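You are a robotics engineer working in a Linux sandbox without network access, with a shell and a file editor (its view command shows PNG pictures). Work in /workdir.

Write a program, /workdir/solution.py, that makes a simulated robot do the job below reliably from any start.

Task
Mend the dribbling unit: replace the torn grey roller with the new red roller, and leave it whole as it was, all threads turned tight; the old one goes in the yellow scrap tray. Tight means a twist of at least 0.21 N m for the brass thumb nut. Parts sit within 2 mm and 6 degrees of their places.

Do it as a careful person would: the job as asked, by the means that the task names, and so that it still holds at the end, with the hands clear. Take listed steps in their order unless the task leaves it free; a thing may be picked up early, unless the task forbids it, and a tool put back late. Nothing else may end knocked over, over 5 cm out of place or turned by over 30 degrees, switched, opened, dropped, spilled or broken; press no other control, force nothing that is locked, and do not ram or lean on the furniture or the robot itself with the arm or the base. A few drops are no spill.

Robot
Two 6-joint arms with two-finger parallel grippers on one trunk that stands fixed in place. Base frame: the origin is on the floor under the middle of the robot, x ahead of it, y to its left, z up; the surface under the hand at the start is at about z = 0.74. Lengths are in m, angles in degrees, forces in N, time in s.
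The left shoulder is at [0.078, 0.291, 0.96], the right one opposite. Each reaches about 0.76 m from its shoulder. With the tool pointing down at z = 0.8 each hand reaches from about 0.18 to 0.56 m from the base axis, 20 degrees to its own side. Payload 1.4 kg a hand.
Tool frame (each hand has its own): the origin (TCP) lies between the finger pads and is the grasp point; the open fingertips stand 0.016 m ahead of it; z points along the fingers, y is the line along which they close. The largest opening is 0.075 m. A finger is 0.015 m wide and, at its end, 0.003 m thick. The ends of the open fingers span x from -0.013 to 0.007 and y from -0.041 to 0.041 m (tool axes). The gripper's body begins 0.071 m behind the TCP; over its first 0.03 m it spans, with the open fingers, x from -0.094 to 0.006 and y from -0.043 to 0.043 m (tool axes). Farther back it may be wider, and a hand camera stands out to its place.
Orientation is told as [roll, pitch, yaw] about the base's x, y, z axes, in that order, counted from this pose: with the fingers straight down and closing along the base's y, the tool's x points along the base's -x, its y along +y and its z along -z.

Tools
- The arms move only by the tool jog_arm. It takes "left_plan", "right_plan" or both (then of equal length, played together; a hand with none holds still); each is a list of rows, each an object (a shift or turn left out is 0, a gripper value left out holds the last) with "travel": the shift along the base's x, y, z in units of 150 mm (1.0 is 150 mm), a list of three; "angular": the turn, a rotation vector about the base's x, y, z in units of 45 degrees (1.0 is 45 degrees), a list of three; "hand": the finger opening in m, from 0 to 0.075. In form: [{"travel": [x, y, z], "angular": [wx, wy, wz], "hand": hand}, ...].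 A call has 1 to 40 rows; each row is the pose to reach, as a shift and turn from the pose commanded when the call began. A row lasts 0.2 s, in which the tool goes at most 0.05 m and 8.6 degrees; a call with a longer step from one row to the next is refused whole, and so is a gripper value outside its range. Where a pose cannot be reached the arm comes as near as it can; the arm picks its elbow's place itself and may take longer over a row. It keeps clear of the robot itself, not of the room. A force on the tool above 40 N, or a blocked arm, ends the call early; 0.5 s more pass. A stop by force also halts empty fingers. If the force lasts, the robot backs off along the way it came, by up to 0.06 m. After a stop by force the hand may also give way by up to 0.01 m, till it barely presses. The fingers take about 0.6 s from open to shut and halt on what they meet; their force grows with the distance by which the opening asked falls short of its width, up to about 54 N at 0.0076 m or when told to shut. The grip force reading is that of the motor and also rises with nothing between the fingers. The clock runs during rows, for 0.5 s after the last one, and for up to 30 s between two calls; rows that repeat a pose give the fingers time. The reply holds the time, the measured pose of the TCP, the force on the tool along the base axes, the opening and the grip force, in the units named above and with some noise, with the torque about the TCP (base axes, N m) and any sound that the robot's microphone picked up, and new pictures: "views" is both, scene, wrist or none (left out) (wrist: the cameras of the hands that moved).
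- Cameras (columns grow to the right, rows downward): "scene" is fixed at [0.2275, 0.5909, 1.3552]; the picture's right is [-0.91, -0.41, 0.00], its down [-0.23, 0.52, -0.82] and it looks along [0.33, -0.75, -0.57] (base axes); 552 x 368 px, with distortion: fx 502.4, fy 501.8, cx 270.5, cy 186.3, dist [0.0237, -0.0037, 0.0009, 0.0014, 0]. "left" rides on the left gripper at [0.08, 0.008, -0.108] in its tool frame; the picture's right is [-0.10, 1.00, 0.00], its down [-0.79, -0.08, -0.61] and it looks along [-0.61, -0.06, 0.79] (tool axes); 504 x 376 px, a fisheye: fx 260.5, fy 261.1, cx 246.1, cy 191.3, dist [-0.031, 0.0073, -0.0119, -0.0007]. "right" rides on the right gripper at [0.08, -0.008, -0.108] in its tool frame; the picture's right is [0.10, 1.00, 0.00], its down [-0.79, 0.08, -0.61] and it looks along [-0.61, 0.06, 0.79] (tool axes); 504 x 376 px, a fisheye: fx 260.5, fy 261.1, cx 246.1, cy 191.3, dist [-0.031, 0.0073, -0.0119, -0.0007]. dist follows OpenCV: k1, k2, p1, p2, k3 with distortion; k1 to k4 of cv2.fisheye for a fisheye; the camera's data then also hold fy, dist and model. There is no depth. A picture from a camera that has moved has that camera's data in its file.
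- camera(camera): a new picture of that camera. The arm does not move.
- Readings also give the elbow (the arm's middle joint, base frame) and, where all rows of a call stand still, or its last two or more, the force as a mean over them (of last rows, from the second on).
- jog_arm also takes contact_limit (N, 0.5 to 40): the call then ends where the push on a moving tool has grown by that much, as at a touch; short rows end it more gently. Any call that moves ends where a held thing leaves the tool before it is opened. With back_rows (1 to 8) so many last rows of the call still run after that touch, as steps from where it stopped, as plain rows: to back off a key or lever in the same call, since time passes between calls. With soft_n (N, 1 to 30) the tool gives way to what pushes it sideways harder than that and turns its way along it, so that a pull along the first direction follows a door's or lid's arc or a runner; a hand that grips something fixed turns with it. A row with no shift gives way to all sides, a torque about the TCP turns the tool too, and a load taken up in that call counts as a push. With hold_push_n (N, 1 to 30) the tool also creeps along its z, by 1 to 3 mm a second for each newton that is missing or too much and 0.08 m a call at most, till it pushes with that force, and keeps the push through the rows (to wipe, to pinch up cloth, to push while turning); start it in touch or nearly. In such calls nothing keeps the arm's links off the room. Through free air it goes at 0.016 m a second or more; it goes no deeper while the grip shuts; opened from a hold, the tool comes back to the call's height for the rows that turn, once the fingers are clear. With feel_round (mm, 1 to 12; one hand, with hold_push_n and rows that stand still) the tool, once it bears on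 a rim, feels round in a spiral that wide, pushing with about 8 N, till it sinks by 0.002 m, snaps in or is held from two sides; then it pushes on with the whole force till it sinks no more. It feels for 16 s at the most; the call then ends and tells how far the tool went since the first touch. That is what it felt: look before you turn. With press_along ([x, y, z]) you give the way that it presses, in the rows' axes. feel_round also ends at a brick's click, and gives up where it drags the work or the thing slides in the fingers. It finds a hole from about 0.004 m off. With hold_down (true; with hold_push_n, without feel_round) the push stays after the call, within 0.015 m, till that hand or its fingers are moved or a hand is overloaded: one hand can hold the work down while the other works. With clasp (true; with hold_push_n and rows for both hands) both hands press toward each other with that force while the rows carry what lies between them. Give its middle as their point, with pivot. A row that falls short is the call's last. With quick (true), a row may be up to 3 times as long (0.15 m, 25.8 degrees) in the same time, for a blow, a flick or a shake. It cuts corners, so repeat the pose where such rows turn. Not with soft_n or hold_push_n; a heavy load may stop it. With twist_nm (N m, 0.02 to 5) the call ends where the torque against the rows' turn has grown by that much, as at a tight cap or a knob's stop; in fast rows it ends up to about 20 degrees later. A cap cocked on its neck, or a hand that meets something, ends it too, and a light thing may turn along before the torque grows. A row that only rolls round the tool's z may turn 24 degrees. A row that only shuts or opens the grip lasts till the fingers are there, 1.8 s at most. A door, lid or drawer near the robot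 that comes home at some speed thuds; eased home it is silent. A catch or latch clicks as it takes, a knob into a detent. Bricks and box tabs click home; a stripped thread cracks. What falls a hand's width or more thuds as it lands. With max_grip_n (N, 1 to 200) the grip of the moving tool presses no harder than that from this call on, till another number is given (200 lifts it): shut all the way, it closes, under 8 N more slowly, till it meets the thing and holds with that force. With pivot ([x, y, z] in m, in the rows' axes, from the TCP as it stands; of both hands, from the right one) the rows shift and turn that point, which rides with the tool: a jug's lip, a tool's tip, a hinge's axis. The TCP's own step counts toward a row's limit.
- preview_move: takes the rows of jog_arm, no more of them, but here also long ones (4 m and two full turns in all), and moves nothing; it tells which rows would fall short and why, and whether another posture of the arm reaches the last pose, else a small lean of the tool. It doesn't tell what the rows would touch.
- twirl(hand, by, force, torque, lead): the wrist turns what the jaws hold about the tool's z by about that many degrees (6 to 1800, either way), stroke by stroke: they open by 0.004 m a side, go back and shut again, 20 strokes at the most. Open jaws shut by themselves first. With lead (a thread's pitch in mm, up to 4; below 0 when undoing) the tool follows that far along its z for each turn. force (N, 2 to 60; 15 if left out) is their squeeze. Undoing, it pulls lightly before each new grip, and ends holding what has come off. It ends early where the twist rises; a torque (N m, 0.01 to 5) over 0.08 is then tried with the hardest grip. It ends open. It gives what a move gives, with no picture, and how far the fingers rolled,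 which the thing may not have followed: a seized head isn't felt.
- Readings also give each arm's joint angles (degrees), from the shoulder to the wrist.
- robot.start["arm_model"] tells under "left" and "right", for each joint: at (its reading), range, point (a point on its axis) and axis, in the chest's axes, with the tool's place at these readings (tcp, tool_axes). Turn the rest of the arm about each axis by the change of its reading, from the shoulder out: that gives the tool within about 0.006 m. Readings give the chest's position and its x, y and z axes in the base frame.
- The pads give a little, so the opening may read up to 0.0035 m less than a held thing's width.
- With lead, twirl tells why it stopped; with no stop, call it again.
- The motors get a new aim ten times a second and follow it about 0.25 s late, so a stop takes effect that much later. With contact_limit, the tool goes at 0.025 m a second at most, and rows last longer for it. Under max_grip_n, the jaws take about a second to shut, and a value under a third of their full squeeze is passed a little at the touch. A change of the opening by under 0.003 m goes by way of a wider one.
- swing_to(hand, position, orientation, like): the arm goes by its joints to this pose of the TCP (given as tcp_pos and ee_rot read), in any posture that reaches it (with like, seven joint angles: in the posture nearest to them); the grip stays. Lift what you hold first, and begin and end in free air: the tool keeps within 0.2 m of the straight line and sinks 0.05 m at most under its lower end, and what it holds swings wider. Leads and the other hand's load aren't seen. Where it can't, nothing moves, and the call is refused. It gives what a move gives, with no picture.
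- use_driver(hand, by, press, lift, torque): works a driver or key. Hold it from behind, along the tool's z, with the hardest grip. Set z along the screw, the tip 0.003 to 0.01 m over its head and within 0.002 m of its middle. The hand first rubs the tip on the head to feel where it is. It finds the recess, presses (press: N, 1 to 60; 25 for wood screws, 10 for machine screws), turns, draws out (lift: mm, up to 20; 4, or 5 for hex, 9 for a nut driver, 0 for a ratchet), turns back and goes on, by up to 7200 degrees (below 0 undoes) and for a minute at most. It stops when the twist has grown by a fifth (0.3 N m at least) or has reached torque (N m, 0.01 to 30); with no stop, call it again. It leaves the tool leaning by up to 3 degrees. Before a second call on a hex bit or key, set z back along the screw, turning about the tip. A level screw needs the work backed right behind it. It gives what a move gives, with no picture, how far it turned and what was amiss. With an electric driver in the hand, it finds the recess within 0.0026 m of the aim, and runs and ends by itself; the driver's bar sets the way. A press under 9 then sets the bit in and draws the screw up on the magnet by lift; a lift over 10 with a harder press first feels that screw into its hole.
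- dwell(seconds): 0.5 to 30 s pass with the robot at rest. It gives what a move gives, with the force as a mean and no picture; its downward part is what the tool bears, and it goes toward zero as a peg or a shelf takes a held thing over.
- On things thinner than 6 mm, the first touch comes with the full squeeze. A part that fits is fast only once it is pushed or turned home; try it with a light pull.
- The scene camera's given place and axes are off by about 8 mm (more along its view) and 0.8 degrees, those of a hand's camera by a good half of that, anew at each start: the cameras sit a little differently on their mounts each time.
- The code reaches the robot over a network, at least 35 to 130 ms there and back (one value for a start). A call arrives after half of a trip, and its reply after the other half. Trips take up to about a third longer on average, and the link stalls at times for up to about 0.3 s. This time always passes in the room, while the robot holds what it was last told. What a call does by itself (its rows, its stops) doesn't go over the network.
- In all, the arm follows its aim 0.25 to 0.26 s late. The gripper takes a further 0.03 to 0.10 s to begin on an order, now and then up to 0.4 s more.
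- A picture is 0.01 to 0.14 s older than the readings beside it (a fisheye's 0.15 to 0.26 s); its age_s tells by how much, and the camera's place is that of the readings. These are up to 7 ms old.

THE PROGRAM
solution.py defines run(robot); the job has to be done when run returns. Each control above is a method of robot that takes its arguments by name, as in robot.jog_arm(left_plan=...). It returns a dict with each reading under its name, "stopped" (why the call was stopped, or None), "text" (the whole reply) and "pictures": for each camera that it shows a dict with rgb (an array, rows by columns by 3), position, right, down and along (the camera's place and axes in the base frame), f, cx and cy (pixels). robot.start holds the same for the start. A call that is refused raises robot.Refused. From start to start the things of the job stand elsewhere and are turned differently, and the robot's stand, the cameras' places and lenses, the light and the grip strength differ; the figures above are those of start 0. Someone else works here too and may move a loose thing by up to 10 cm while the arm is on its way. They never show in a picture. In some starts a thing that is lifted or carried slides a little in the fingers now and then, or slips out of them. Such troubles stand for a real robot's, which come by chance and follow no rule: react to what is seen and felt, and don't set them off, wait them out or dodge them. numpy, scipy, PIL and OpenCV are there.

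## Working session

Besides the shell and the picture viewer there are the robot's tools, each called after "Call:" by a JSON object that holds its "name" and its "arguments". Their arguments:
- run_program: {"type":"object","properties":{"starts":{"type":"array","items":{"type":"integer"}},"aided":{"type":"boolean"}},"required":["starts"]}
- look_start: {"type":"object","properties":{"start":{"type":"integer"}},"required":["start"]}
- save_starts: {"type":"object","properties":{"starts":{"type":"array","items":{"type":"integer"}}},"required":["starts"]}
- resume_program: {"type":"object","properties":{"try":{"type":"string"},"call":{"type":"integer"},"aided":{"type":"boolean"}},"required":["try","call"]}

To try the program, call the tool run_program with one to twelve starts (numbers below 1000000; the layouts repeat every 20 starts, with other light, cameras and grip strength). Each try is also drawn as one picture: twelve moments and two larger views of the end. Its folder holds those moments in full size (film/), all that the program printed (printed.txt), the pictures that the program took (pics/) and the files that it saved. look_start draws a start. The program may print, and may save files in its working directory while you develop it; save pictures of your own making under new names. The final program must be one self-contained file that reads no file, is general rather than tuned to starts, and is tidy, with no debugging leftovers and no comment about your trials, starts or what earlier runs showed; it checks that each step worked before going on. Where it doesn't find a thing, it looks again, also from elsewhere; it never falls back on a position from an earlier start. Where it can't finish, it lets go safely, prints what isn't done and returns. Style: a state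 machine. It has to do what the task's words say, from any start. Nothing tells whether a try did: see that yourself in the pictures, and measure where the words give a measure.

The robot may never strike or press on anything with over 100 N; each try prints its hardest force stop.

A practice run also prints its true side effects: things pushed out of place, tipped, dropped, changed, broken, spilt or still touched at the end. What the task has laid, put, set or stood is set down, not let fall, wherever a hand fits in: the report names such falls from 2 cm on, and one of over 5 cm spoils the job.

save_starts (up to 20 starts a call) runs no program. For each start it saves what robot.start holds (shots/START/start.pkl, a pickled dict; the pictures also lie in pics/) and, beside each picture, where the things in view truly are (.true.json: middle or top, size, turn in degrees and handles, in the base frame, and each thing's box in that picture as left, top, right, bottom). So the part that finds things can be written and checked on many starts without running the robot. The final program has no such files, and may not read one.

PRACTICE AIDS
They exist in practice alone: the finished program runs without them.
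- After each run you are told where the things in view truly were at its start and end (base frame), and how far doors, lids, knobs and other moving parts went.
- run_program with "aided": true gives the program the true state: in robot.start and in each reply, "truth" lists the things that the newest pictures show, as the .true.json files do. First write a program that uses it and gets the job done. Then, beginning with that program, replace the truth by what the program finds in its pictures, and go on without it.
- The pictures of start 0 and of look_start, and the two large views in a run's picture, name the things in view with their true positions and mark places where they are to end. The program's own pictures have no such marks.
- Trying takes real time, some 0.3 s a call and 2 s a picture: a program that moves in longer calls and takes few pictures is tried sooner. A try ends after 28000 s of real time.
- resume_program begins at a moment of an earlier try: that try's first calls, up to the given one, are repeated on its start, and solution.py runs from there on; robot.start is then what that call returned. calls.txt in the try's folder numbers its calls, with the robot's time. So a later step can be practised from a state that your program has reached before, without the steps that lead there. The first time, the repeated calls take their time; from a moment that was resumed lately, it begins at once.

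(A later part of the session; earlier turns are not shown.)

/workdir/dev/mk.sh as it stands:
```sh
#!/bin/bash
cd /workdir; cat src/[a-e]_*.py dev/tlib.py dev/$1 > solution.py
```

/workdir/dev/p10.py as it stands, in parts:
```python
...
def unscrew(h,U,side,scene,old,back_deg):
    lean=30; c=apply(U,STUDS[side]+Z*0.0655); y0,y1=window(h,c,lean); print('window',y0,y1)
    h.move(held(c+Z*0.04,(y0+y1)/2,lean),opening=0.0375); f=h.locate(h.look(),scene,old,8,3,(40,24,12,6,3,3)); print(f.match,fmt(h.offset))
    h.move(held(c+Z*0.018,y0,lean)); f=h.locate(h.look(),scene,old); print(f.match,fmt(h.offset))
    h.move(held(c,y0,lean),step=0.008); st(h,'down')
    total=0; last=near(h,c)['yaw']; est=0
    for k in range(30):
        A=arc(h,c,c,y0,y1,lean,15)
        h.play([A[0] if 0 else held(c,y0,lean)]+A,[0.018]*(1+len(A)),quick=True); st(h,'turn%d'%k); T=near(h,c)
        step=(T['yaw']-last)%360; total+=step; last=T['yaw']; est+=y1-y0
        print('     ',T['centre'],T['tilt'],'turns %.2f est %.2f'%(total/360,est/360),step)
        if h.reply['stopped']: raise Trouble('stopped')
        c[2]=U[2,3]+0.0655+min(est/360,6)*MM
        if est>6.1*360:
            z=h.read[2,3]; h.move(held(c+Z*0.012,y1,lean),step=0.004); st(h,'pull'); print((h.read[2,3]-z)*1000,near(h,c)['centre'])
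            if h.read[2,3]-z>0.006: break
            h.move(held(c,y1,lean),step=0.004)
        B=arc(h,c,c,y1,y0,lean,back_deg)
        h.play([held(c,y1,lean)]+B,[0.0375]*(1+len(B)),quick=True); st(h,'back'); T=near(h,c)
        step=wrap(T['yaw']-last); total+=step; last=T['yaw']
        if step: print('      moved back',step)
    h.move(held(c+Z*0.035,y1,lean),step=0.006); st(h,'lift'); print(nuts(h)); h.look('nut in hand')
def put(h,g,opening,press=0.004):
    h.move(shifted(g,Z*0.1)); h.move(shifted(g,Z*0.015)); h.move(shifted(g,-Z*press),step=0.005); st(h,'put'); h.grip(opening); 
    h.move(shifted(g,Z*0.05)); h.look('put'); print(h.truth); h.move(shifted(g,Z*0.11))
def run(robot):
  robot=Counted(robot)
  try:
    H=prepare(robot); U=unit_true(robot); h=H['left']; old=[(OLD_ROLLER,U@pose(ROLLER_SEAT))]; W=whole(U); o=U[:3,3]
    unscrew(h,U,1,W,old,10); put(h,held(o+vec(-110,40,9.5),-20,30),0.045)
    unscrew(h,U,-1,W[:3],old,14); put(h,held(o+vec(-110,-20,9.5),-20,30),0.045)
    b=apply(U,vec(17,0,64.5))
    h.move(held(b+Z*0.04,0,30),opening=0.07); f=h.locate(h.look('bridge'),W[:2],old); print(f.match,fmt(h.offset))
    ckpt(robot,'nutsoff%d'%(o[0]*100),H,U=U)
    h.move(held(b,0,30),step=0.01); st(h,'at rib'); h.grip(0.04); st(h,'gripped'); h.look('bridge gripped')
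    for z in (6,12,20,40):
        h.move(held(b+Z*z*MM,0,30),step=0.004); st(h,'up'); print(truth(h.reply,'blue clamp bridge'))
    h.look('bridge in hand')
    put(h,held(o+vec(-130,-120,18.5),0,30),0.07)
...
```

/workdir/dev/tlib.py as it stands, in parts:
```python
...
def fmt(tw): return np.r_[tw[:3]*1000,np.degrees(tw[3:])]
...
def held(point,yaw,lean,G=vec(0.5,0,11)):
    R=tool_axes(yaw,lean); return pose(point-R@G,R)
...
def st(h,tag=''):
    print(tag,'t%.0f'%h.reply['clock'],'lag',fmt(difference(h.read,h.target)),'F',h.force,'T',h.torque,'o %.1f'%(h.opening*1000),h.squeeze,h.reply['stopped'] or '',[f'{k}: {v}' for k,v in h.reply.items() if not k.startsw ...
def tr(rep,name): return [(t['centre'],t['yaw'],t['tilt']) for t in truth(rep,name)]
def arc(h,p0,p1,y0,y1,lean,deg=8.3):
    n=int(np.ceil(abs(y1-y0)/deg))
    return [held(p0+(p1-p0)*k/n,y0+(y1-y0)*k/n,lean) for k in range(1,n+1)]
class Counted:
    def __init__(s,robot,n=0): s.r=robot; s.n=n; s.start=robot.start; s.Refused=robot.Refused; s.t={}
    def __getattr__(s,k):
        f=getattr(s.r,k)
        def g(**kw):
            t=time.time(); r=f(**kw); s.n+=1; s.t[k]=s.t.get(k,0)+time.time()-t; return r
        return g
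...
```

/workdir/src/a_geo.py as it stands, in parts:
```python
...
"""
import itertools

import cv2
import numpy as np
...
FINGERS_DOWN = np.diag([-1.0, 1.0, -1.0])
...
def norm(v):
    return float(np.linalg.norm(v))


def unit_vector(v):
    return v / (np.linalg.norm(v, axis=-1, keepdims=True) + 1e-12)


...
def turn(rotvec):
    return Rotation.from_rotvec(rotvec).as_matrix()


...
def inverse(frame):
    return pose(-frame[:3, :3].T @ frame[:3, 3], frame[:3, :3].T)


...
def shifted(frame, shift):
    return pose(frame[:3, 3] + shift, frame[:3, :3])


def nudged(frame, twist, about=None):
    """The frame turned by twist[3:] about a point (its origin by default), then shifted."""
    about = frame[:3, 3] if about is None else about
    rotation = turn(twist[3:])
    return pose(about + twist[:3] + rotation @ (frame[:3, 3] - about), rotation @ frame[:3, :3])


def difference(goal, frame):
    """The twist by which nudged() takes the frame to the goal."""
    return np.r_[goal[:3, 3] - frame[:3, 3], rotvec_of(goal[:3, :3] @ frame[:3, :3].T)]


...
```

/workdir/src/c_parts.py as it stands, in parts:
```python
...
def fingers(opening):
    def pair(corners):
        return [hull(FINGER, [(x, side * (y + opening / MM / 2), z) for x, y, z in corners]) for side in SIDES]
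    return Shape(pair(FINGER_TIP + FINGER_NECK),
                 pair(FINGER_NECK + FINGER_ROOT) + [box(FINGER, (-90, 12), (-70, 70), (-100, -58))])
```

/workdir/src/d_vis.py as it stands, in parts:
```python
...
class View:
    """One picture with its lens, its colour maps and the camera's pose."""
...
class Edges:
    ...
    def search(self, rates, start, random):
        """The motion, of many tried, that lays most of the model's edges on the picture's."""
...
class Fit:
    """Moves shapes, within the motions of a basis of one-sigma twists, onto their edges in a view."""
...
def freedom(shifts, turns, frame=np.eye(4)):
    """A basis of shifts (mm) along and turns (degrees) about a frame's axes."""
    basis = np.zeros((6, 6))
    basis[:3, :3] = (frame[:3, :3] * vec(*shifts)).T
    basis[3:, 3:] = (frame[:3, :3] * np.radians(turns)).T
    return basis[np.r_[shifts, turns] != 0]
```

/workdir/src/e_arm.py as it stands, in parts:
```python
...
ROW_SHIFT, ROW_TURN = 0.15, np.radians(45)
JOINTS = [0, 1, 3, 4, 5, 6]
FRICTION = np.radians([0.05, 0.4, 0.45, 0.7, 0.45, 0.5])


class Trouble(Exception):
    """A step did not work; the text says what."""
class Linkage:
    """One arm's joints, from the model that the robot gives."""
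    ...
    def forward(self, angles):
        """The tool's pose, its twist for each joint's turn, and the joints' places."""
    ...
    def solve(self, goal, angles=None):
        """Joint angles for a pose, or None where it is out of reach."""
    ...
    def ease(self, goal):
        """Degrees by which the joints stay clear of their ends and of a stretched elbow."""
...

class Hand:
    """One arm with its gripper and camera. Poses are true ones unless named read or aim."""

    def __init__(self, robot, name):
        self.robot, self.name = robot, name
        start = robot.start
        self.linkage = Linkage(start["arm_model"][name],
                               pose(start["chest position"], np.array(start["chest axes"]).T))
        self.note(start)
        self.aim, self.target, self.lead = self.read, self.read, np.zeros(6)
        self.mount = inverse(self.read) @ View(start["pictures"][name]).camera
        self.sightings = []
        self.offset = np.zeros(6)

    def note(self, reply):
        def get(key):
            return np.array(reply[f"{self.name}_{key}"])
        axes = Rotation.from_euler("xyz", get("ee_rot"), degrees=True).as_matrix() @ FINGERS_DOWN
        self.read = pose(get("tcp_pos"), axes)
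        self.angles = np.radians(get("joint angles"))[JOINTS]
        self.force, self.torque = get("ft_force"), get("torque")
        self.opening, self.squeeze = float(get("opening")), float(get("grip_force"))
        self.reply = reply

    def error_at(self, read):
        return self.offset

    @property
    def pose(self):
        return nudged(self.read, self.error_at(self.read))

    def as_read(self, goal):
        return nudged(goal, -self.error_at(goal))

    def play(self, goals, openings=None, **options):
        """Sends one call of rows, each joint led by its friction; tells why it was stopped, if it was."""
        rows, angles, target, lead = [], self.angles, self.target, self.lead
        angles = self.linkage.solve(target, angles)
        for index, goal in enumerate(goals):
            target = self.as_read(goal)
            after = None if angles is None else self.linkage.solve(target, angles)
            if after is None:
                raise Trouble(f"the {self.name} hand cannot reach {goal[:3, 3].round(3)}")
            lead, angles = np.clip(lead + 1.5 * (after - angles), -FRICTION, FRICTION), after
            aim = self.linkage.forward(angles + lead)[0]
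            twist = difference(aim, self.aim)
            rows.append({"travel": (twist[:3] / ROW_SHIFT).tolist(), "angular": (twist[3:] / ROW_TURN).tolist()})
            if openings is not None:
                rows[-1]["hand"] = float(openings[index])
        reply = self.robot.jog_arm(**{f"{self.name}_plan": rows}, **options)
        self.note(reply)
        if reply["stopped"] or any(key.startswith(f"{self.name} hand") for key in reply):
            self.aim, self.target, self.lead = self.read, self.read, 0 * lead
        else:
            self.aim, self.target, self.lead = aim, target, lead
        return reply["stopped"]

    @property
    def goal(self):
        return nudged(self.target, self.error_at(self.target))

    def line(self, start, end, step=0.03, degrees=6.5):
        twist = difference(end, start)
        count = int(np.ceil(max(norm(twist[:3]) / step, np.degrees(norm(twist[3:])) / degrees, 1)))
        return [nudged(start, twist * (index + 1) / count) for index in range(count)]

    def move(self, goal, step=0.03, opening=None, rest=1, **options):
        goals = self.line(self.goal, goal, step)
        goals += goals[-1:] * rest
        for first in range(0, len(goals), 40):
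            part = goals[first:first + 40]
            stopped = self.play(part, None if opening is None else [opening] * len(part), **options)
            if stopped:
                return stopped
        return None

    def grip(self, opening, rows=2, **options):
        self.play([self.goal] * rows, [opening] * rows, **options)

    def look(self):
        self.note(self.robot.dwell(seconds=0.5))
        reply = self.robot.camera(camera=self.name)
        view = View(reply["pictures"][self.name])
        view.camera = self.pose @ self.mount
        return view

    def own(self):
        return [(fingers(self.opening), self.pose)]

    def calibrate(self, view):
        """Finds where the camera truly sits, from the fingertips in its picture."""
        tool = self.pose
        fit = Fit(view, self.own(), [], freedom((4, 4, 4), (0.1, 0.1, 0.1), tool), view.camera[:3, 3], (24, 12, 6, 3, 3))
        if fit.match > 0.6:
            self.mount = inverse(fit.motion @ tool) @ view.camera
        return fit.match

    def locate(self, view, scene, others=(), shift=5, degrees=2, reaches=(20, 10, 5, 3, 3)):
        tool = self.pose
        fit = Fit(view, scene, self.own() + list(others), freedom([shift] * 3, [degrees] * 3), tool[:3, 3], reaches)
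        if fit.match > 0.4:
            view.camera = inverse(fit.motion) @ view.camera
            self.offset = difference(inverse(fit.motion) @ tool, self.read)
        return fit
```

Call:
{"name": "run_program", "arguments": {"starts": [2,9], "aided": true}}

```text
start 2: the program ran to its end; ended at 201 s after 77 calls; force stops 0; side effects: none; picture: runs/013_start2/film.png
truly, at the start (base frame, m): new red roller middle [0.512, 0.177, 0.753], turned 9.0 degrees; blue clamp bridge middle [0.491, 0.05, 0.797], turned -90.0 degrees; brass thumb nut middle [0.507, 0.102, 0.803], turned -90.0 degrees; brass thumb nut middle [0.507, -0.002, 0.803], turned -90.0 degrees; torn grey roller middle [0.476, 0.05, 0.778], turned -90.0 degrees; yellow scrap tray top [0.5, -0.21, 0.744], turned -90.0 degrees; sponge middle [0.24, 0.27, 0.756]; yellow scrap tray middle [0.5, -0.21, 0.757], turned -90.0 degrees; orange ball middle [0.49, 0.4, 0.765], turned -90.0 degrees
truly, at the end (base frame, m): new red roller middle [0.512, 0.177, 0.753], turned 9.0 degrees; blue clamp bridge middle [0.491, 0.05, 0.797], turned -90.0 degrees; brass thumb nut middle [0.507, 0.102, 0.803], turned -90.0 degrees; brass thumb nut middle [0.507, -0.002, 0.803], turned -90.0 degrees; torn grey roller middle [0.476, 0.05, 0.778], turned -90.0 degrees; yellow scrap tray top [0.5, -0.21, 0.744], turned -90.0 degrees; leaflet middle [0.755, -0.008, 0.873], turned -95.0 degrees; yellow scrap tray middle [0.5, -0.21, 0.757], turned -90.0 degrees; sponge middle [0.24, 0.27, 0.756]; orange ball middle [0.49, 0.4, 0.765], turned -90.0 degrees; oil can middle [0.64, -0.45, 0.833], turned 60.0 degrees

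1.20 0.21 0.66 [ 79.46  61.44  42.06 157.88 163.33 148.54] [  7.31   6.45   9.05  31.75  41.02  35.52] [  0.10   0.55   0.73   0.05   0.54   0.55]
1.20 0.23 0.63 [125.25  91.96  68.99 177.31 190.01 179.64] [ 10.09  13.83   9.39  30.65  43.64  41.60] [  0.00   0.68   0.91   0.09   0.35   0.37]
1.30 0.22 0.65 [ 13.70  10.28  38.03 112.64  64.84  79.39] [  3.40   0.33  10.00  31.82   4.00  18.24] [  0.16   0.43  -0.48   0.13   0.45   0.30]
1.20 0.23 0.66 [ 81.71 107.85  86.83 158.66 173.44 160.07] [  6.35  13.98   3.26  44.33  27.00  28.83] [ -0.04   0.17   0.54   1.04   0.49   0.68]
1.20 0.23 0.68 [ 86.64  62.70 152.01 198.23 158.19 159.34] [  7.43   3.50   9.33  45.12  38.01  32.08] [ -0.17   0.20   0.01   0.49   0.29   0.71]
1.10 0.22 0.63 [ 96.76  90.33  98.25 167.48 165.67 157.86] [ 18.48   4.00  33.23  64.85  60.51  38.96] [ -0.22   0.29  -0.15   0.54   0.10   0.16]
1.20 0.22 0.63 [ 82.01  87.93  81.82 175.07 158.12 155.46] [  6.56   4.74  -1.59  37.41  41.04  32.38] [ -0.32   0.46   0.83  -0.28   0.22   0.25]
1.10 0.20 0.64 [ 65.79  88.04  69.08 152.78 138.43 144.83] [  6.96  18.32  -3.52  44.95  23.83  40.01] [ -0.00   0.27   0.12   0.42   0.57   0.37]
1.20 0.21 0.67 [ 61.61  88.05  96.61 181.22 134.37 141.03] [  2.02   4.19   5.78  39.08  33.79  31.53] [  0.16   0.20   0.07   0.43   0.61   0.76]
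1.50 0.23 0.62 [-13.19  19.18  17.19  33.05  16.82  25.80] [ -6.38  -0.38  -1.37   2.55  -3.27   7.52] [  0.16   0.14   0.37   0.66   0.41   0.52]
1.40 0.21 0.64 [-18.99   4.95  11.95  47.16  43.51  42.27] [ -1.55  -0.14   9.80  12.34  10.48   9.98] [ -0.21   0.23  -0.14   0.31   0.39   0.65]
1.30 0.20 0.61 [ 74.14  82.25  88.72 153.29 147.57 136.32] [  9.71  24.00  32.50  40.85  44.29  32.51] [ -0.08   0.41   0.71   0.78   0.28   0.54]
1.20 0.20 0.62 [ 62.49  77.98  77.58 146.10 141.98 144.29] [ -0.04   6.72   5.89  36.95  33.12  36.03] [  0.03   0.10   0.27   0.79   0.40   0.31]
1.40 0.20 0.64 [ -0.01   0.72  -9.78  39.80  22.85  30.23] [ -3.25   0.87  -2.07   9.81  17.08  -0.91] [ -0.14   0.12   0.20   0.19   0.33   0.42]
1.40 0.21 0.65 [-15.77  -1.23  -9.24  30.11  33.51  37.92] [  1.53  10.24   8.12   7.73   8.26   6.04] [  0.04   0.07   0.05   0.53   0.57   0.40]
1.40 0.21 0.66 [  9.94 -12.31  66.15  72.11  41.83  44.19] [  6.56   3.05   1.65  11.10  12.02   4.69] [  0.18   0.22  -0.26   0.15   0.18   0.30]
1.40 0.21 0.65 [ -9.30  -2.79  14.69  64.30  35.81  37.42] [ -0.09   3.99   1.92  13.63   7.02   6.08] [  0.37   0.36  -0.15   0.47   0.56   0.13]

start 9: the program ran to its end; ended at 200 s after 77 calls; force stops 0; side effects: none; picture: runs/013_start9/film.png
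truly, at the start (base frame, m): new red roller middle [0.431, 0.206, 0.753], turned 23.0 degrees; blue clamp bridge middle [0.541, 0.1, 0.797], turned -90.0 degrees; brass thumb nut middle [0.557, 0.152, 0.803], turned -90.0 degrees; brass thumb nut middle [0.557, 0.048, 0.803], turned -90.0 degrees; torn grey roller middle [0.526, 0.1, 0.778], turned -90.0 degrees; yellow scrap tray top [0.55, -0.16, 0.744], turned -90.0 degrees; sponge middle [0.29, 0.32, 0.756]; yellow scrap tray middle [0.55, -0.16, 0.757], turned -90.0 degrees; orange ball middle [0.54, 0.45, 0.765], turned -90.0 degrees
truly, at the end (base frame, m): new red roller middle [0.431, 0.206, 0.753], turned 23.0 degrees; blue clamp bridge middle [0.541, 0.1, 0.797], turned -90.0 degrees; brass thumb nut middle [0.557, 0.152, 0.803], turned -90.0 degrees; brass thumb nut middle [0.557, 0.048, 0.803], turned -90.0 degrees; torn grey roller middle [0.526, 0.1, 0.778], turned -90.0 degrees; yellow scrap tray top [0.55, -0.16, 0.744], turned -90.0 degrees; leaflet middle [0.731, 0.203, 0.873], turned -94.0 degrees; yellow scrap tray middle [0.55, -0.16, 0.757], turned -90.0 degrees; sponge middle [0.29, 0.32, 0.756]; orange ball middle [0.54, 0.45, 0.765], turned -90.0 degrees

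1.20 0.20 0.57 [  3.87  -0.47 -18.82  90.26  69.56  77.64] [ -0.30   0.61   2.52  10.34  17.26  19.84] [  0.12   0.51   0.34   0.53   0.60   0.37]
1.20 0.19 0.54 [ 61.18  90.25  42.83 118.36 125.04 134.53] [  2.64   4.86   6.65  53.75  24.57  39.29] [ -0.15   0.56  -0.60   0.11   0.78   0.41]
1.20 0.20 0.58 [ 86.73  50.57 115.92 170.22 123.61 138.83] [  4.56  -1.37  12.43  41.02  25.59  32.28] [ -0.40   0.57  -0.31   0.50   0.99   0.81]
1.30 0.21 0.57 [ 22.32  28.64  23.62  85.32  83.20  83.37] [  0.45  10.10 -14.73   7.62  21.73  13.50] [ -0.10   0.13   0.14   0.59   0.38   0.63]
1.10 0.20 0.52 [ 80.52 102.97  50.05 132.99 165.53 143.02] [  5.46   5.71   4.16  45.30  42.90  35.06] [ -0.13   0.29  -0.13   0.18   0.35   0.33]
1.30 0.22 0.56 [ 25.77  31.97  34.55  78.05 101.19  78.76] [ -2.93  18.76  39.62   7.45  17.27  13.37] [  0.04   0.36   0.58   0.12   0.45   0.59]
1.20 0.21 0.57 [ 83.72  61.78  65.33 156.94 167.56 149.93] [  4.46   0.51  -0.02  39.87  39.07  35.32] [  0.08   0.26   0.01   0.39   0.61   0.54]
1.20 0.20 0.57 [112.13  43.00 128.20 182.98 126.37 147.25] [  6.19  28.12  -8.70  44.47  32.18  35.76] [  0.01   0.08   0.23   0.38   0.47   0.35]
1.10 0.22 0.58 [ 79.64 108.37  96.24 151.15 162.19 164.80] [  4.74   3.82   0.22  30.96  26.57  35.64] [ -0.13  -0.04  -1.01   1.39   0.46   0.24]
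1.20 0.19 0.56 [ 77.81  80.25  57.52 139.90 131.26 139.33] [ -3.05   2.34  10.67  45.02  29.71  40.42] [  0.11   0.36  -0.11   0.40   0.78   0.44]
1.20 0.22 0.59 [ 69.29 106.90 123.83 196.88 141.63 157.48] [  1.39   3.89   3.13  34.22  34.78  33.86] [ -0.00   0.22   0.10   0.44   0.72   0.47]
1.20 0.19 0.54 [ 73.07  24.76 -10.33 171.59 117.24 132.34] [  4.92   1.43   0.86  31.30  33.04  40.29] [ -0.13   0.24   0.12   0.59   0.48   0.35]
1.10 0.22 0.54 [ 71.27  59.82  30.07 199.54 140.91 156.29] [  9.39   5.06   8.05  36.72  45.08  34.76] [  0.02   0.29   0.14   0.43   0.38   0.53]
1.40 0.20 0.55 [-10.24  -0.28 -12.01  49.69  33.83  35.71] [  3.35   1.22   2.77   7.72   7.26   7.32] [  0.09   0.02  -0.27   0.65   0.60   0.29]
1.40 0.19 0.57 [ -0.61  14.25   0.03  39.57  34.78  35.88] [ -2.96   8.30  -7.52   3.45   5.92   9.05] [ -0.03   0.18   0.12   0.73   0.47   0.65]
1.30 0.21 0.56 [-18.32 -10.01  30.75  73.63  30.74  38.57] [  0.69   2.99  -3.62   4.05   5.09   7.66] [  0.12   0.20   0.05   0.50   0.68   0.55]
1.30 0.20 0.54 [ -3.82 -10.31  34.94  72.39  32.89  35.13] [  0.68   1.05   2.95  12.70   7.98   9.30] [ -0.13   0.27   0.03   0.56   0.54   0.40]
```

```bash
cd /workdir; python3 - <<'EOF'
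s=open('src/e_arm.py').read()
a=s.index('class Hand:')
new='''class Hand:
    """One arm with its gripper and camera. Poses are true ones unless named read or aim."""

    def __init__(self, robot, name):
        self.robot, self.name = robot, name
        start = robot.start
        self.linkage = Linkage(start["arm_model"][name],
                               pose(start["chest position"], np.array(start["chest axes"]).T))
        self.note(start)
        self.aim, self.target, self.lead = self.read, self.angles, np.zeros(6)
        self.mount = inverse(self.read) @ View(start["pictures"][name]).camera
        self.sightings = []

    def note(self, reply):
        def get(key):
            return np.array(reply[f"{self.name}_{key}"])
        axes = Rotation.from_euler("xyz", get("ee_rot"), degrees=True).as_matrix() @ FINGERS_DOWN
        self.read = pose(get("tcp_pos"), axes)
        self.angles = np.radians(get("joint angles"))[JOINTS]
        self.force, self.torque = get("ft_force"), get("torque")
        self.opening, self.squeeze = float(get("opening")), float(get("grip_force"))
        self.reply = reply

    def error_at(self, frame):
        """How the true pose differs from the read one, as seen in the poses most like this."""
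        if not self.sightings:
            return np.zeros(6)
        frames, errors = zip(*self.sightings)
        gaps = np.array([norm(difference(frame, other) * [1, 1, 1, 0.1, 0.1, 0.1]) for other in frames])
        weights = (gaps + 0.015) ** -4
        return weights @ np.array(errors) / weights.sum()

    def as_true(self, read):
        return nudged(read, self.error_at(read))

    def as_read(self, goal):
        return nudged(goal, -self.error_at(goal))

    @property
    def pose(self):
        return self.as_true(self.read)

    @property
    def goal(self):
        return self.as_true(self.linkage.forward(self.target)[0])

    def joints(self, goal, near=None):
        angles = self.linkage.solve(self.as_read(goal), near)
        if angles is None:
            raise Trouble(f"the {self.name} hand cannot reach {goal[:3, 3].round(3)}")
        return angles

    def rows(self, path, step=0.03, pace=1.0, start=None):
        """Joint angles, row by row, along closely spaced poses, with no joint going too fast."""
        chain = [self.target if start is None else start]
        for goal in path:
            chain.append(self.joints(goal, chain[-1]))
        places = np.array([self.linkage.forward(angles)[0][:3, 3] for angles in chain])
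        costs = np.maximum((np.abs(np.diff(chain, axis=0)) / JOINT_STEP).max(axis=1) / pace,
                           np.linalg.norm(np.diff(places, axis=0), axis=1) / step)
        done = np.r_[0, np.cumsum(costs + 1e-6)]
        marks = np.linspace(0, done[-1], int(np.ceil(done[-1])) + 1)[1:]
        return list(np.array([np.interp(marks, done, column) for column in np.transpose(chain)]).T)

    def line(self, goal):
        """Poses on the straight way to a goal, turned as the joints would turn."""
        start, end = self.goal, self.joints(goal)
        count = int(np.ceil(np.abs(end - self.target).max() / 0.08 + 1e-6))
        path = []
        for share in np.arange(1, count) / count:
            swung = self.as_true(self.linkage.forward(self.target + share * (end - self.target))[0])
            straight = pose(start[:3, 3] + share * (goal - start)[:3, 3], swung[:3, :3])
            path.append(straight if self.linkage.ease(self.as_read(straight)) > 0 else swung)
        return path + [goal]

    def play(self, rows, openings=None, **options):
        """Sends rows of joint angles, each led by the joint's friction and lag; tells of a stop."""
        rows = [self.target] + list(rows)
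        if norm(rows[-1] - rows[-2]) > 1e-6:
            rows.append(rows[-1])
        aims, leads, plan = [self.aim], [self.lead], []
        slow = any(key in options for key in ("contact_limit", "hold_push_n"))
        for index, (before, angles) in enumerate(zip(rows, rows[1:])):
            leads.append(np.clip(leads[-1] + 1.5 * (angles - before), -FRICTION, FRICTION))
            aims.append(self.linkage.forward(angles + leads[-1] + LAG_ROWS * (angles - before))[0])
            twist, step = difference(aims[-1], self.aim), difference(aims[-1], aims[-2])
            plan.append({"travel": (twist[:3] / ROW_SHIFT).tolist(), "angular": (twist[3:] / ROW_TURN).tolist()})
            if openings is not None:
                plan[-1]["hand"] = float(openings[min(index, len(openings) - 1)])
            if not slow and (norm(step[:3]) > 0.048 or norm(step[3:]) > np.radians(8.4)):
                options["quick"] = True
        reply = self.robot.jog_arm(**{f"{self.name}_plan": plan}, **options)
        self.note(reply)
        self.aim, self.target, self.lead = aims[-1], rows[-1], leads[-1]
        short = [key for key in reply if key.startswith(f"{self.name} hand")]
        if reply["stopped"] and "row's line" in reply["stopped"]:
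            row = min(int(re.search(r"row (\\d+)", reply["stopped"]).group(1)), len(plan))
            way = unit_vector((aims[-1] - aims[0])[:3, 3])
            self.aim, self.lead = shifted(aims[row], way * (way @ (self.read - aims[row])[:3, 3])), leads[row]
        elif reply["stopped"] or short:
            self.aim, self.lead = self.read, np.zeros(6)
        if reply["stopped"] or short:
            angles = self.linkage.solve(self.aim, self.angles)
            self.target = (self.angles if angles is None else angles) - self.lead
        return reply["stopped"] or (short[0] if short else None)

    def move(self, goal, step=0.03, opening=None, pace=1.0, **options):
        rows = self.rows(self.line(goal), step, pace)
        for first in range(0, len(rows), 39):
            stopped = self.play(rows[first:first + 39], None if opening is None else [opening], **options)
            if stopped:
                return stopped
        return None

    def grip(self, opening, rows=2, **options):
        return self.play([self.target] * rows, [opening], **options)

    def look(self):
        self.note(self.robot.dwell(seconds=0.5))
        reply = self.robot.camera(camera=self.name)
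        view = View(reply["pictures"][self.name])
        view.camera = self.pose @ self.mount
        return view

    def own(self):
        return [(fingers(self.opening), self.pose)]

    def calibrate(self, view):
        """Finds where the camera truly sits, from the fingertips in its picture."""
        tool = self.pose
        fit = Fit(view, self.own(), [], freedom((4, 4, 4), (0.1, 0.1, 0.1), tool), view.camera[:3, 3], (24, 12, 6, 3, 3))
        if fit.match > 0.6:
            self.mount = inverse(fit.motion @ tool) @ view.camera
        return fit.match

    def locate(self, view, scene, others=(), shift=5, degrees=2, reaches=(20, 10, 5, 3, 3)):
        tool = self.pose
        fit = Fit(view, scene, self.own() + list(others), freedom([shift] * 3, [degrees] * 3), tool[:3, 3], reaches)
        if fit.match > 0.4:
            view.camera = inverse(fit.motion) @ view.camera
            self.sightings = [(frame, error) for frame, error in self.sightings
                              if norm(difference(self.read, frame) * [1, 1, 1, 0.1, 0.1, 0.1]) > 0.025]
            self.sightings.append((self.read, difference(inverse(fit.motion) @ tool, self.read)))
        return fit
'''
s=s[:a]+new
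s=s.replace("FRICTION = np.radians([0.05, 0.4, 0.45, 0.7, 0.45, 0.5])\n","FRICTION = np.radians([0.05, 0.25, 0.2, 0.5, 0.45, 0.45])\nLAG_ROWS = np.array([0, 0, 0, 0.44, 0.44, 0.44])\nJOINT_STEP = np.radians([7, 6, 8, 6, 9, 13])\n")
open('src/e_arm.py','w').write(s)
s=open('src/a_geo.py').read()
s=s.replace("import itertools\n","import itertools\nimport re\n")
open('src/a_geo.py','w').write(s)
s=open('dev/tlib.py').read()
s=s.replace("fmt(difference(h.read,h.target))","fmt(difference(h.pose,h.goal))")
a=s.index('def arc('); b=s.index('class Counted')
s=s[:a]+'''def arc(h,c,y0,y1,lean,pace=1.0):
    n=int(np.ceil(abs(y1-y0)/4))
    return h.rows([held(c,y0+(y1-y0)*k/n,lean) for k in range(0,n+1)],pace=pace)
Hand.offset=property(lambda s:s.error_at(s.read))
'''+s[b:]
open('dev/tlib.py','w').write(s)
s=open('dev/p10.py').read()
s=s.replace("""        A=arc(h,c,c,y0,y1,lean,15)
        h.play([A[0] if 0 else held(c,y0,lean)]+A,[0.018]*(1+len(A)),quick=True); st""","""        h.play([h.target]+arc(h,c,y0,y1,lean,1.3),[0.018]); st""")
s=s.replace("""        B=arc(h,c,c,y1,y0,lean,back_deg)
        h.play([held(c,y1,lean)]+B,[0.0375]*(1+len(B)),quick=True); st""","""        if k==0: h.grip(0.0375); f=h.locate(h.look(),scene,old); print(f.match,fmt(h.offset))
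        h.play([h.target]+arc(h,c,y1,y0,lean,back_deg),[0.0375]); st""")
s=s.replace("unscrew(h,U,1,W,old,10)","unscrew(h,U,1,W,old,1.0)").replace("unscrew(h,U,-1,W[:3],old,14)","unscrew(h,U,-1,W[:3],old,1.0)")
s=s.replace("h.move(shifted(g,-Z*press),step=0.005); st(h,'put')","h.move(shifted(g,-Z*0.01),step=0.003,contact_limit=4); st(h,'put'); print(fmt(difference(h.pose,g)))")
s=s.replace("if h.reply['stopped']: raise Trouble('stopped')","if h.reply['stopped'] or h.opening<0.024: raise Trouble('stopped')")
s=s.replace("    h.move(shifted(g,Z*0.05)); h.look('put'); print(h.truth)","    h.move(shifted(g,Z*0.05)); st(h,'after'); h.look('put'); print([(t['name'][:9],t['centre'],t['yaw'],t['tilt']) for t in h.truth if 'tilt' in t][:5])")
open('dev/p10.py','w').write(s)
EOF
dev/mk.sh p10.py
```

```text
(no output)
```

Call:
{"name": "run_program", "arguments": {"starts": [2,7], "aided": true}}

```text
start 2: the program crashed; ended at 210 s after 82 calls; force stops 0; side effects: drib nut is still touched; picture: runs/014_start2/film.png
truly, at the start (base frame, m): new red roller middle [0.512, 0.177, 0.753], turned 9.0 degrees; blue clamp bridge middle [0.491, 0.05, 0.797], turned -90.0 degrees; brass thumb nut middle [0.507, 0.102, 0.803], turned -90.0 degrees; brass thumb nut middle [0.507, -0.002, 0.803], turned -90.0 degrees; torn grey roller middle [0.476, 0.05, 0.778], turned -90.0 degrees; yellow scrap tray top [0.5, -0.21, 0.744], turned -90.0 degrees; sponge middle [0.24, 0.27, 0.756]; yellow scrap tray middle [0.5, -0.21, 0.757], turned -90.0 degrees; orange ball middle [0.49, 0.4, 0.765], turned -90.0 degrees
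truly, at the end (base frame, m): new red roller middle [0.512, 0.177, 0.753], turned 9.0 degrees; blue clamp bridge middle [0.491, 0.049, 0.797], turned -89.0 degrees; brass thumb nut middle [0.377, 0.092, 0.747], turned -40.0 degrees; brass thumb nut middle [0.507, -0.002, 0.804], turned -31.0 degrees; torn grey roller middle [0.476, 0.05, 0.778], turned -90.0 degrees; yellow scrap tray middle [0.5, -0.21, 0.757], turned -90.0 degrees; leaflet middle [0.755, -0.008, 0.873], turned -95.0 degrees; sponge middle [0.24, 0.27, 0.756]; orange ball middle [0.49, 0.4, 0.765], turned -90.0 degrees; oil can middle [0.64, -0.45, 0.833], turned 60.0 degrees
g as the tool got"]
[ -1.84   1.30  -0.52   0.17   0.22  -0.50]
after t166 lag [ -0.27   0.20   0.36   0.14   0.18  -0.52] F [  0.00  -0.30  -1.90] T [ -0.03  -0.03   0.00] o 44.9 0.1  
[('new red r', [0.512, 0.177, 0.753], 9.0, 0), ('blue clam', [0.491, 0.05, 0.797], -90.0, 0), ('brass thu', [0.377, 0.092, 0.747], -40.0, 0), ('brass thu', [0.507, -0.002, 0.803], -90.0, 0), ('torn grey', [0.476, 0.05, 0.778], -90.0, 0)]
window -96.03761387160891 27.96238612839109
0.6558663754968206 [ -2.01   2.24  -1.96  -0.20   1.18   2.01]
0.5631076070158623 [ -2.40   4.00  -1.23   1.16   1.67   2.13]
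down t180 lag [  0.37  -1.46  -0.69  -0.53  -0.19  -0.50] F [ -1.50   0.80   2.90] T [  0.07   0.08  -0.02] o 37.6 0.4  
turn0 t184 lag [ -1.41  -1.00  -0.37  -0.27   0.33   0.53] F [ -7.00   6.60  -1.90] T [ -0.22  -0.12  -0.02] o 26.1 45.6  
      [0.507, -0.002, 0.803] 0 turns 0.34 est 0.34 124.0
0.6409790551265437 [  0.44   3.28  -1.91  -0.43  -0.87   2.00]
back t191 lag [ -1.12  -0.25   1.26  -0.02  -0.17  -0.37] F [ -6.40   3.50   0.50] T [  0.02  -0.03   0.00] o 37.0 0.1  
turn1 t195 lag [ -1.38  -0.95   0.77  -0.39   0.17   0.73] F [ -7.80   6.80   0.20] T [ -0.51  -0.41  -0.05] o 26.7 47.2  
      [0.507, -0.002, 0.804] 0 turns 0.69 est 0.69 125.0
back t199 lag [  0.18  -0.05   0.02   0.00  -0.01  -0.27] F [ -6.40   2.70   0.10] T [  0.02  -0.04   0.06] o 38.1 0.0  
turn2 t202 lag [ -1.48  -0.75  -0.18  -0.58   0.18   0.53] F [ -4.10   3.60   0.30] T [ -0.42  -0.19  -0.03] o 26.0 45.0  
      [0.507, -0.002, 0.804] 0 turns 1.04 est 1.03 124.0
back t206 lag [-30.68  18.26  -0.23   3.91   8.06   2.07] F [ -8.30   6.40   7.60] T [  0.08  -0.14   0.13] o 37.2 0.0  
      moved back 26.0
turn3 t210 lag [-14.89  -5.36  -2.12  -1.70   3.77  -0.78] F [ -2.40  -2.90   3.30] T [ -0.03   0.08  -0.05] o 18.5 1.2  
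      [0.507, -0.002, 0.804] 0 turns 1.16 est 1.38 20.0
Traceback (most recent call last):
  File "solution.py", line 750, in run
    unscrew(h,U,-1,W[:3],old,1.0); put(h,held(o+vec(-110,-20,9.5),-20,30),0.045)
    ~~~~~~~^^^^^^^^^^^^^^^^^^^^^^
  File "solution.py", line 731, in unscrew
    if h.reply['stopped'] or h.opening<0.024: raise Trouble('stopped')
                                              ^^^^^^^^^^^^^^^^^^^^^^^^
<run_path>.Trouble: stopped

start 7: the program ran to its end; ended at 450 s after 199 calls; force stops 0; side effects: none; picture: runs/014_start7/film.png
truly, at the start (base frame, m): new red roller middle [0.404, 0.235, 0.753], turned -74.0 degrees; blue clamp bridge middle [0.541, 0.1, 0.797], turned -90.0 degrees; brass thumb nut middle [0.557, 0.152, 0.803], turned -90.0 degrees; brass thumb nut middle [0.557, 0.048, 0.803], turned -90.0 degrees; torn grey roller middle [0.526, 0.1, 0.778], turned -90.0 degrees; yellow scrap tray top [0.55, -0.16, 0.744], turned -90.0 degrees; sponge middle [0.29, 0.32, 0.756]; yellow scrap tray middle [0.55, -0.16, 0.757], turned -90.0 degrees; orange ball middle [0.54, 0.45, 0.765], turned -90.0 degrees
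truly, at the end (base frame, m): new red roller middle [0.404, 0.235, 0.753], turned -74.0 degrees; blue clamp bridge middle [0.391, -0.021, 0.751], turned -90.0 degrees; brass thumb nut middle [0.429, 0.14, 0.747], turned -66.0 degrees; brass thumb nut middle [0.429, 0.08, 0.747], turned -23.0 degrees; torn grey roller middle [0.348, 0.143, 0.753], turned -89.0 degrees; leaflet middle [0.799, 0.076, 0.873], turned -96.0 degrees; yellow scrap tray middle [0.55, -0.16, 0.757], turned -90.0 degrees; sponge middle [0.29, 0.32, 0.756]; orange ball middle [0.54, 0.45, 0.765], turned -90.0 degrees
0.0 0.1  
gripped t403 lag [  5.06  -1.55   0.98  -0.66  -1.14  -0.69] F [ -5.80   2.00   4.00] T [  0.01  -0.53  -0.02] o 35.8 54.2  
up t405 lag [  5.07  -1.79  -2.17  -0.66  -1.13  -0.70] F [ -3.40  -1.30  -7.40] T [ -0.09  -0.23  -0.03] o 35.6 54.3  
[{'name': 'torn grey roller', 'centre': [0.527, 0.1, 0.778], 'size': [0.108, 0.026, 0.026], 'yaw': -90.0, 'tilt': 0, 'foot_top_z': [0.765, 0.791]}]
up t407 lag [  0.09  -1.02  -0.91  -0.65   0.21  -0.47] F [  1.20   0.80   0.30] T [ -0.01  -0.04   0.08] o 24.7 36.6  
[{'name': 'torn grey roller', 'centre': [0.526, 0.1, 0.783], 'size': [0.108, 0.026, 0.026], 'yaw': -90.0, 'tilt': 14, 'foot_top_z': [0.767, 0.799]}]
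up t408 lag [ -0.69  -0.53  -1.23  -0.63   0.22  -0.39] F [ -0.90   0.20  -3.20] T [  0.00  -0.02  -0.02] o 24.5 53.8  
[{'name': 'torn grey roller', 'centre': [0.525, 0.1, 0.79], 'size': [0.108, 0.026, 0.026], 'yaw': -90.0, 'tilt': 14, 'foot_top_z': [0.774, 0.806]}]
up t410 lag [ -0.26  -0.92  -0.03  -0.41   0.42  -0.41] F [ -1.80   0.40  -2.90] T [ -0.03  -0.05  -0.07] o 24.5 53.2  
[{'name': 'torn grey roller', 'centre': [0.525, 0.101, 0.812], 'size': [0.108, 0.026, 0.026], 'yaw': -90.0, 'tilt': 14, 'foot_top_z': [0.796, 0.828]}]
put t417 lag [ -1.41   0.71  -2.04   0.33   0.63   0.36] F [  2.70   0.20   1.50] T [ -0.14  -0.01   0.00] o 24.5 53.2 stopped in row 5 (left hand): the force on the tool changed by as much as was asked; the commanded pose now lies on the row's line, as far along as the tool got ["stopped in row 5 (left hand): the force on the tool changed by as much as was asked; the commanded pose now lies on the row's line, as far along as the tool got"]
[ -0.36   0.27   6.52   0.23   0.39   0.35]
after t420 lag [ -0.75   1.25   0.51   0.24   0.29   0.29] F [ -0.90   0.60  -1.40] T [ -0.06  -0.02  -0.01] o 44.5 0.1  
[('new red r', [0.404, 0.235, 0.753], -74.0, 0), ('blue clam', [0.391, -0.021, 0.751], -90.0, 0), ('brass thu', [0.429, 0.14, 0.747], -66.0, 0), ('brass thu', [0.429, 0.08, 0.747], -23.0, 0), ('torn grey', [0.348, 0.143, 0.753], -89.0, 4)]
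0.7405963051486888 [ -1.66  -0.04   2.47   0.99  -1.20  -0.47]
0.6804864159354327 [ -0.90   0.76   1.32   0.91  -1.33  -0.52]
0.7027644011960757 [ -3.72  -6.16   1.06   0.57  -1.07  -1.11]
0.6620020921741693 [  0.45  -1.13   0.48   1.31  -1.34  -0.66]
0.6274790350639436 [ -1.05  -0.47   0.83   0.64  -0.90  -0.64]
0.5941098323767918 [ -0.64  -1.41  -1.19   1.50  -1.50  -0.80]
CKPT bare54 199 {'jog_arm': 272, 'dwell': 18, 'camera': 30}
```

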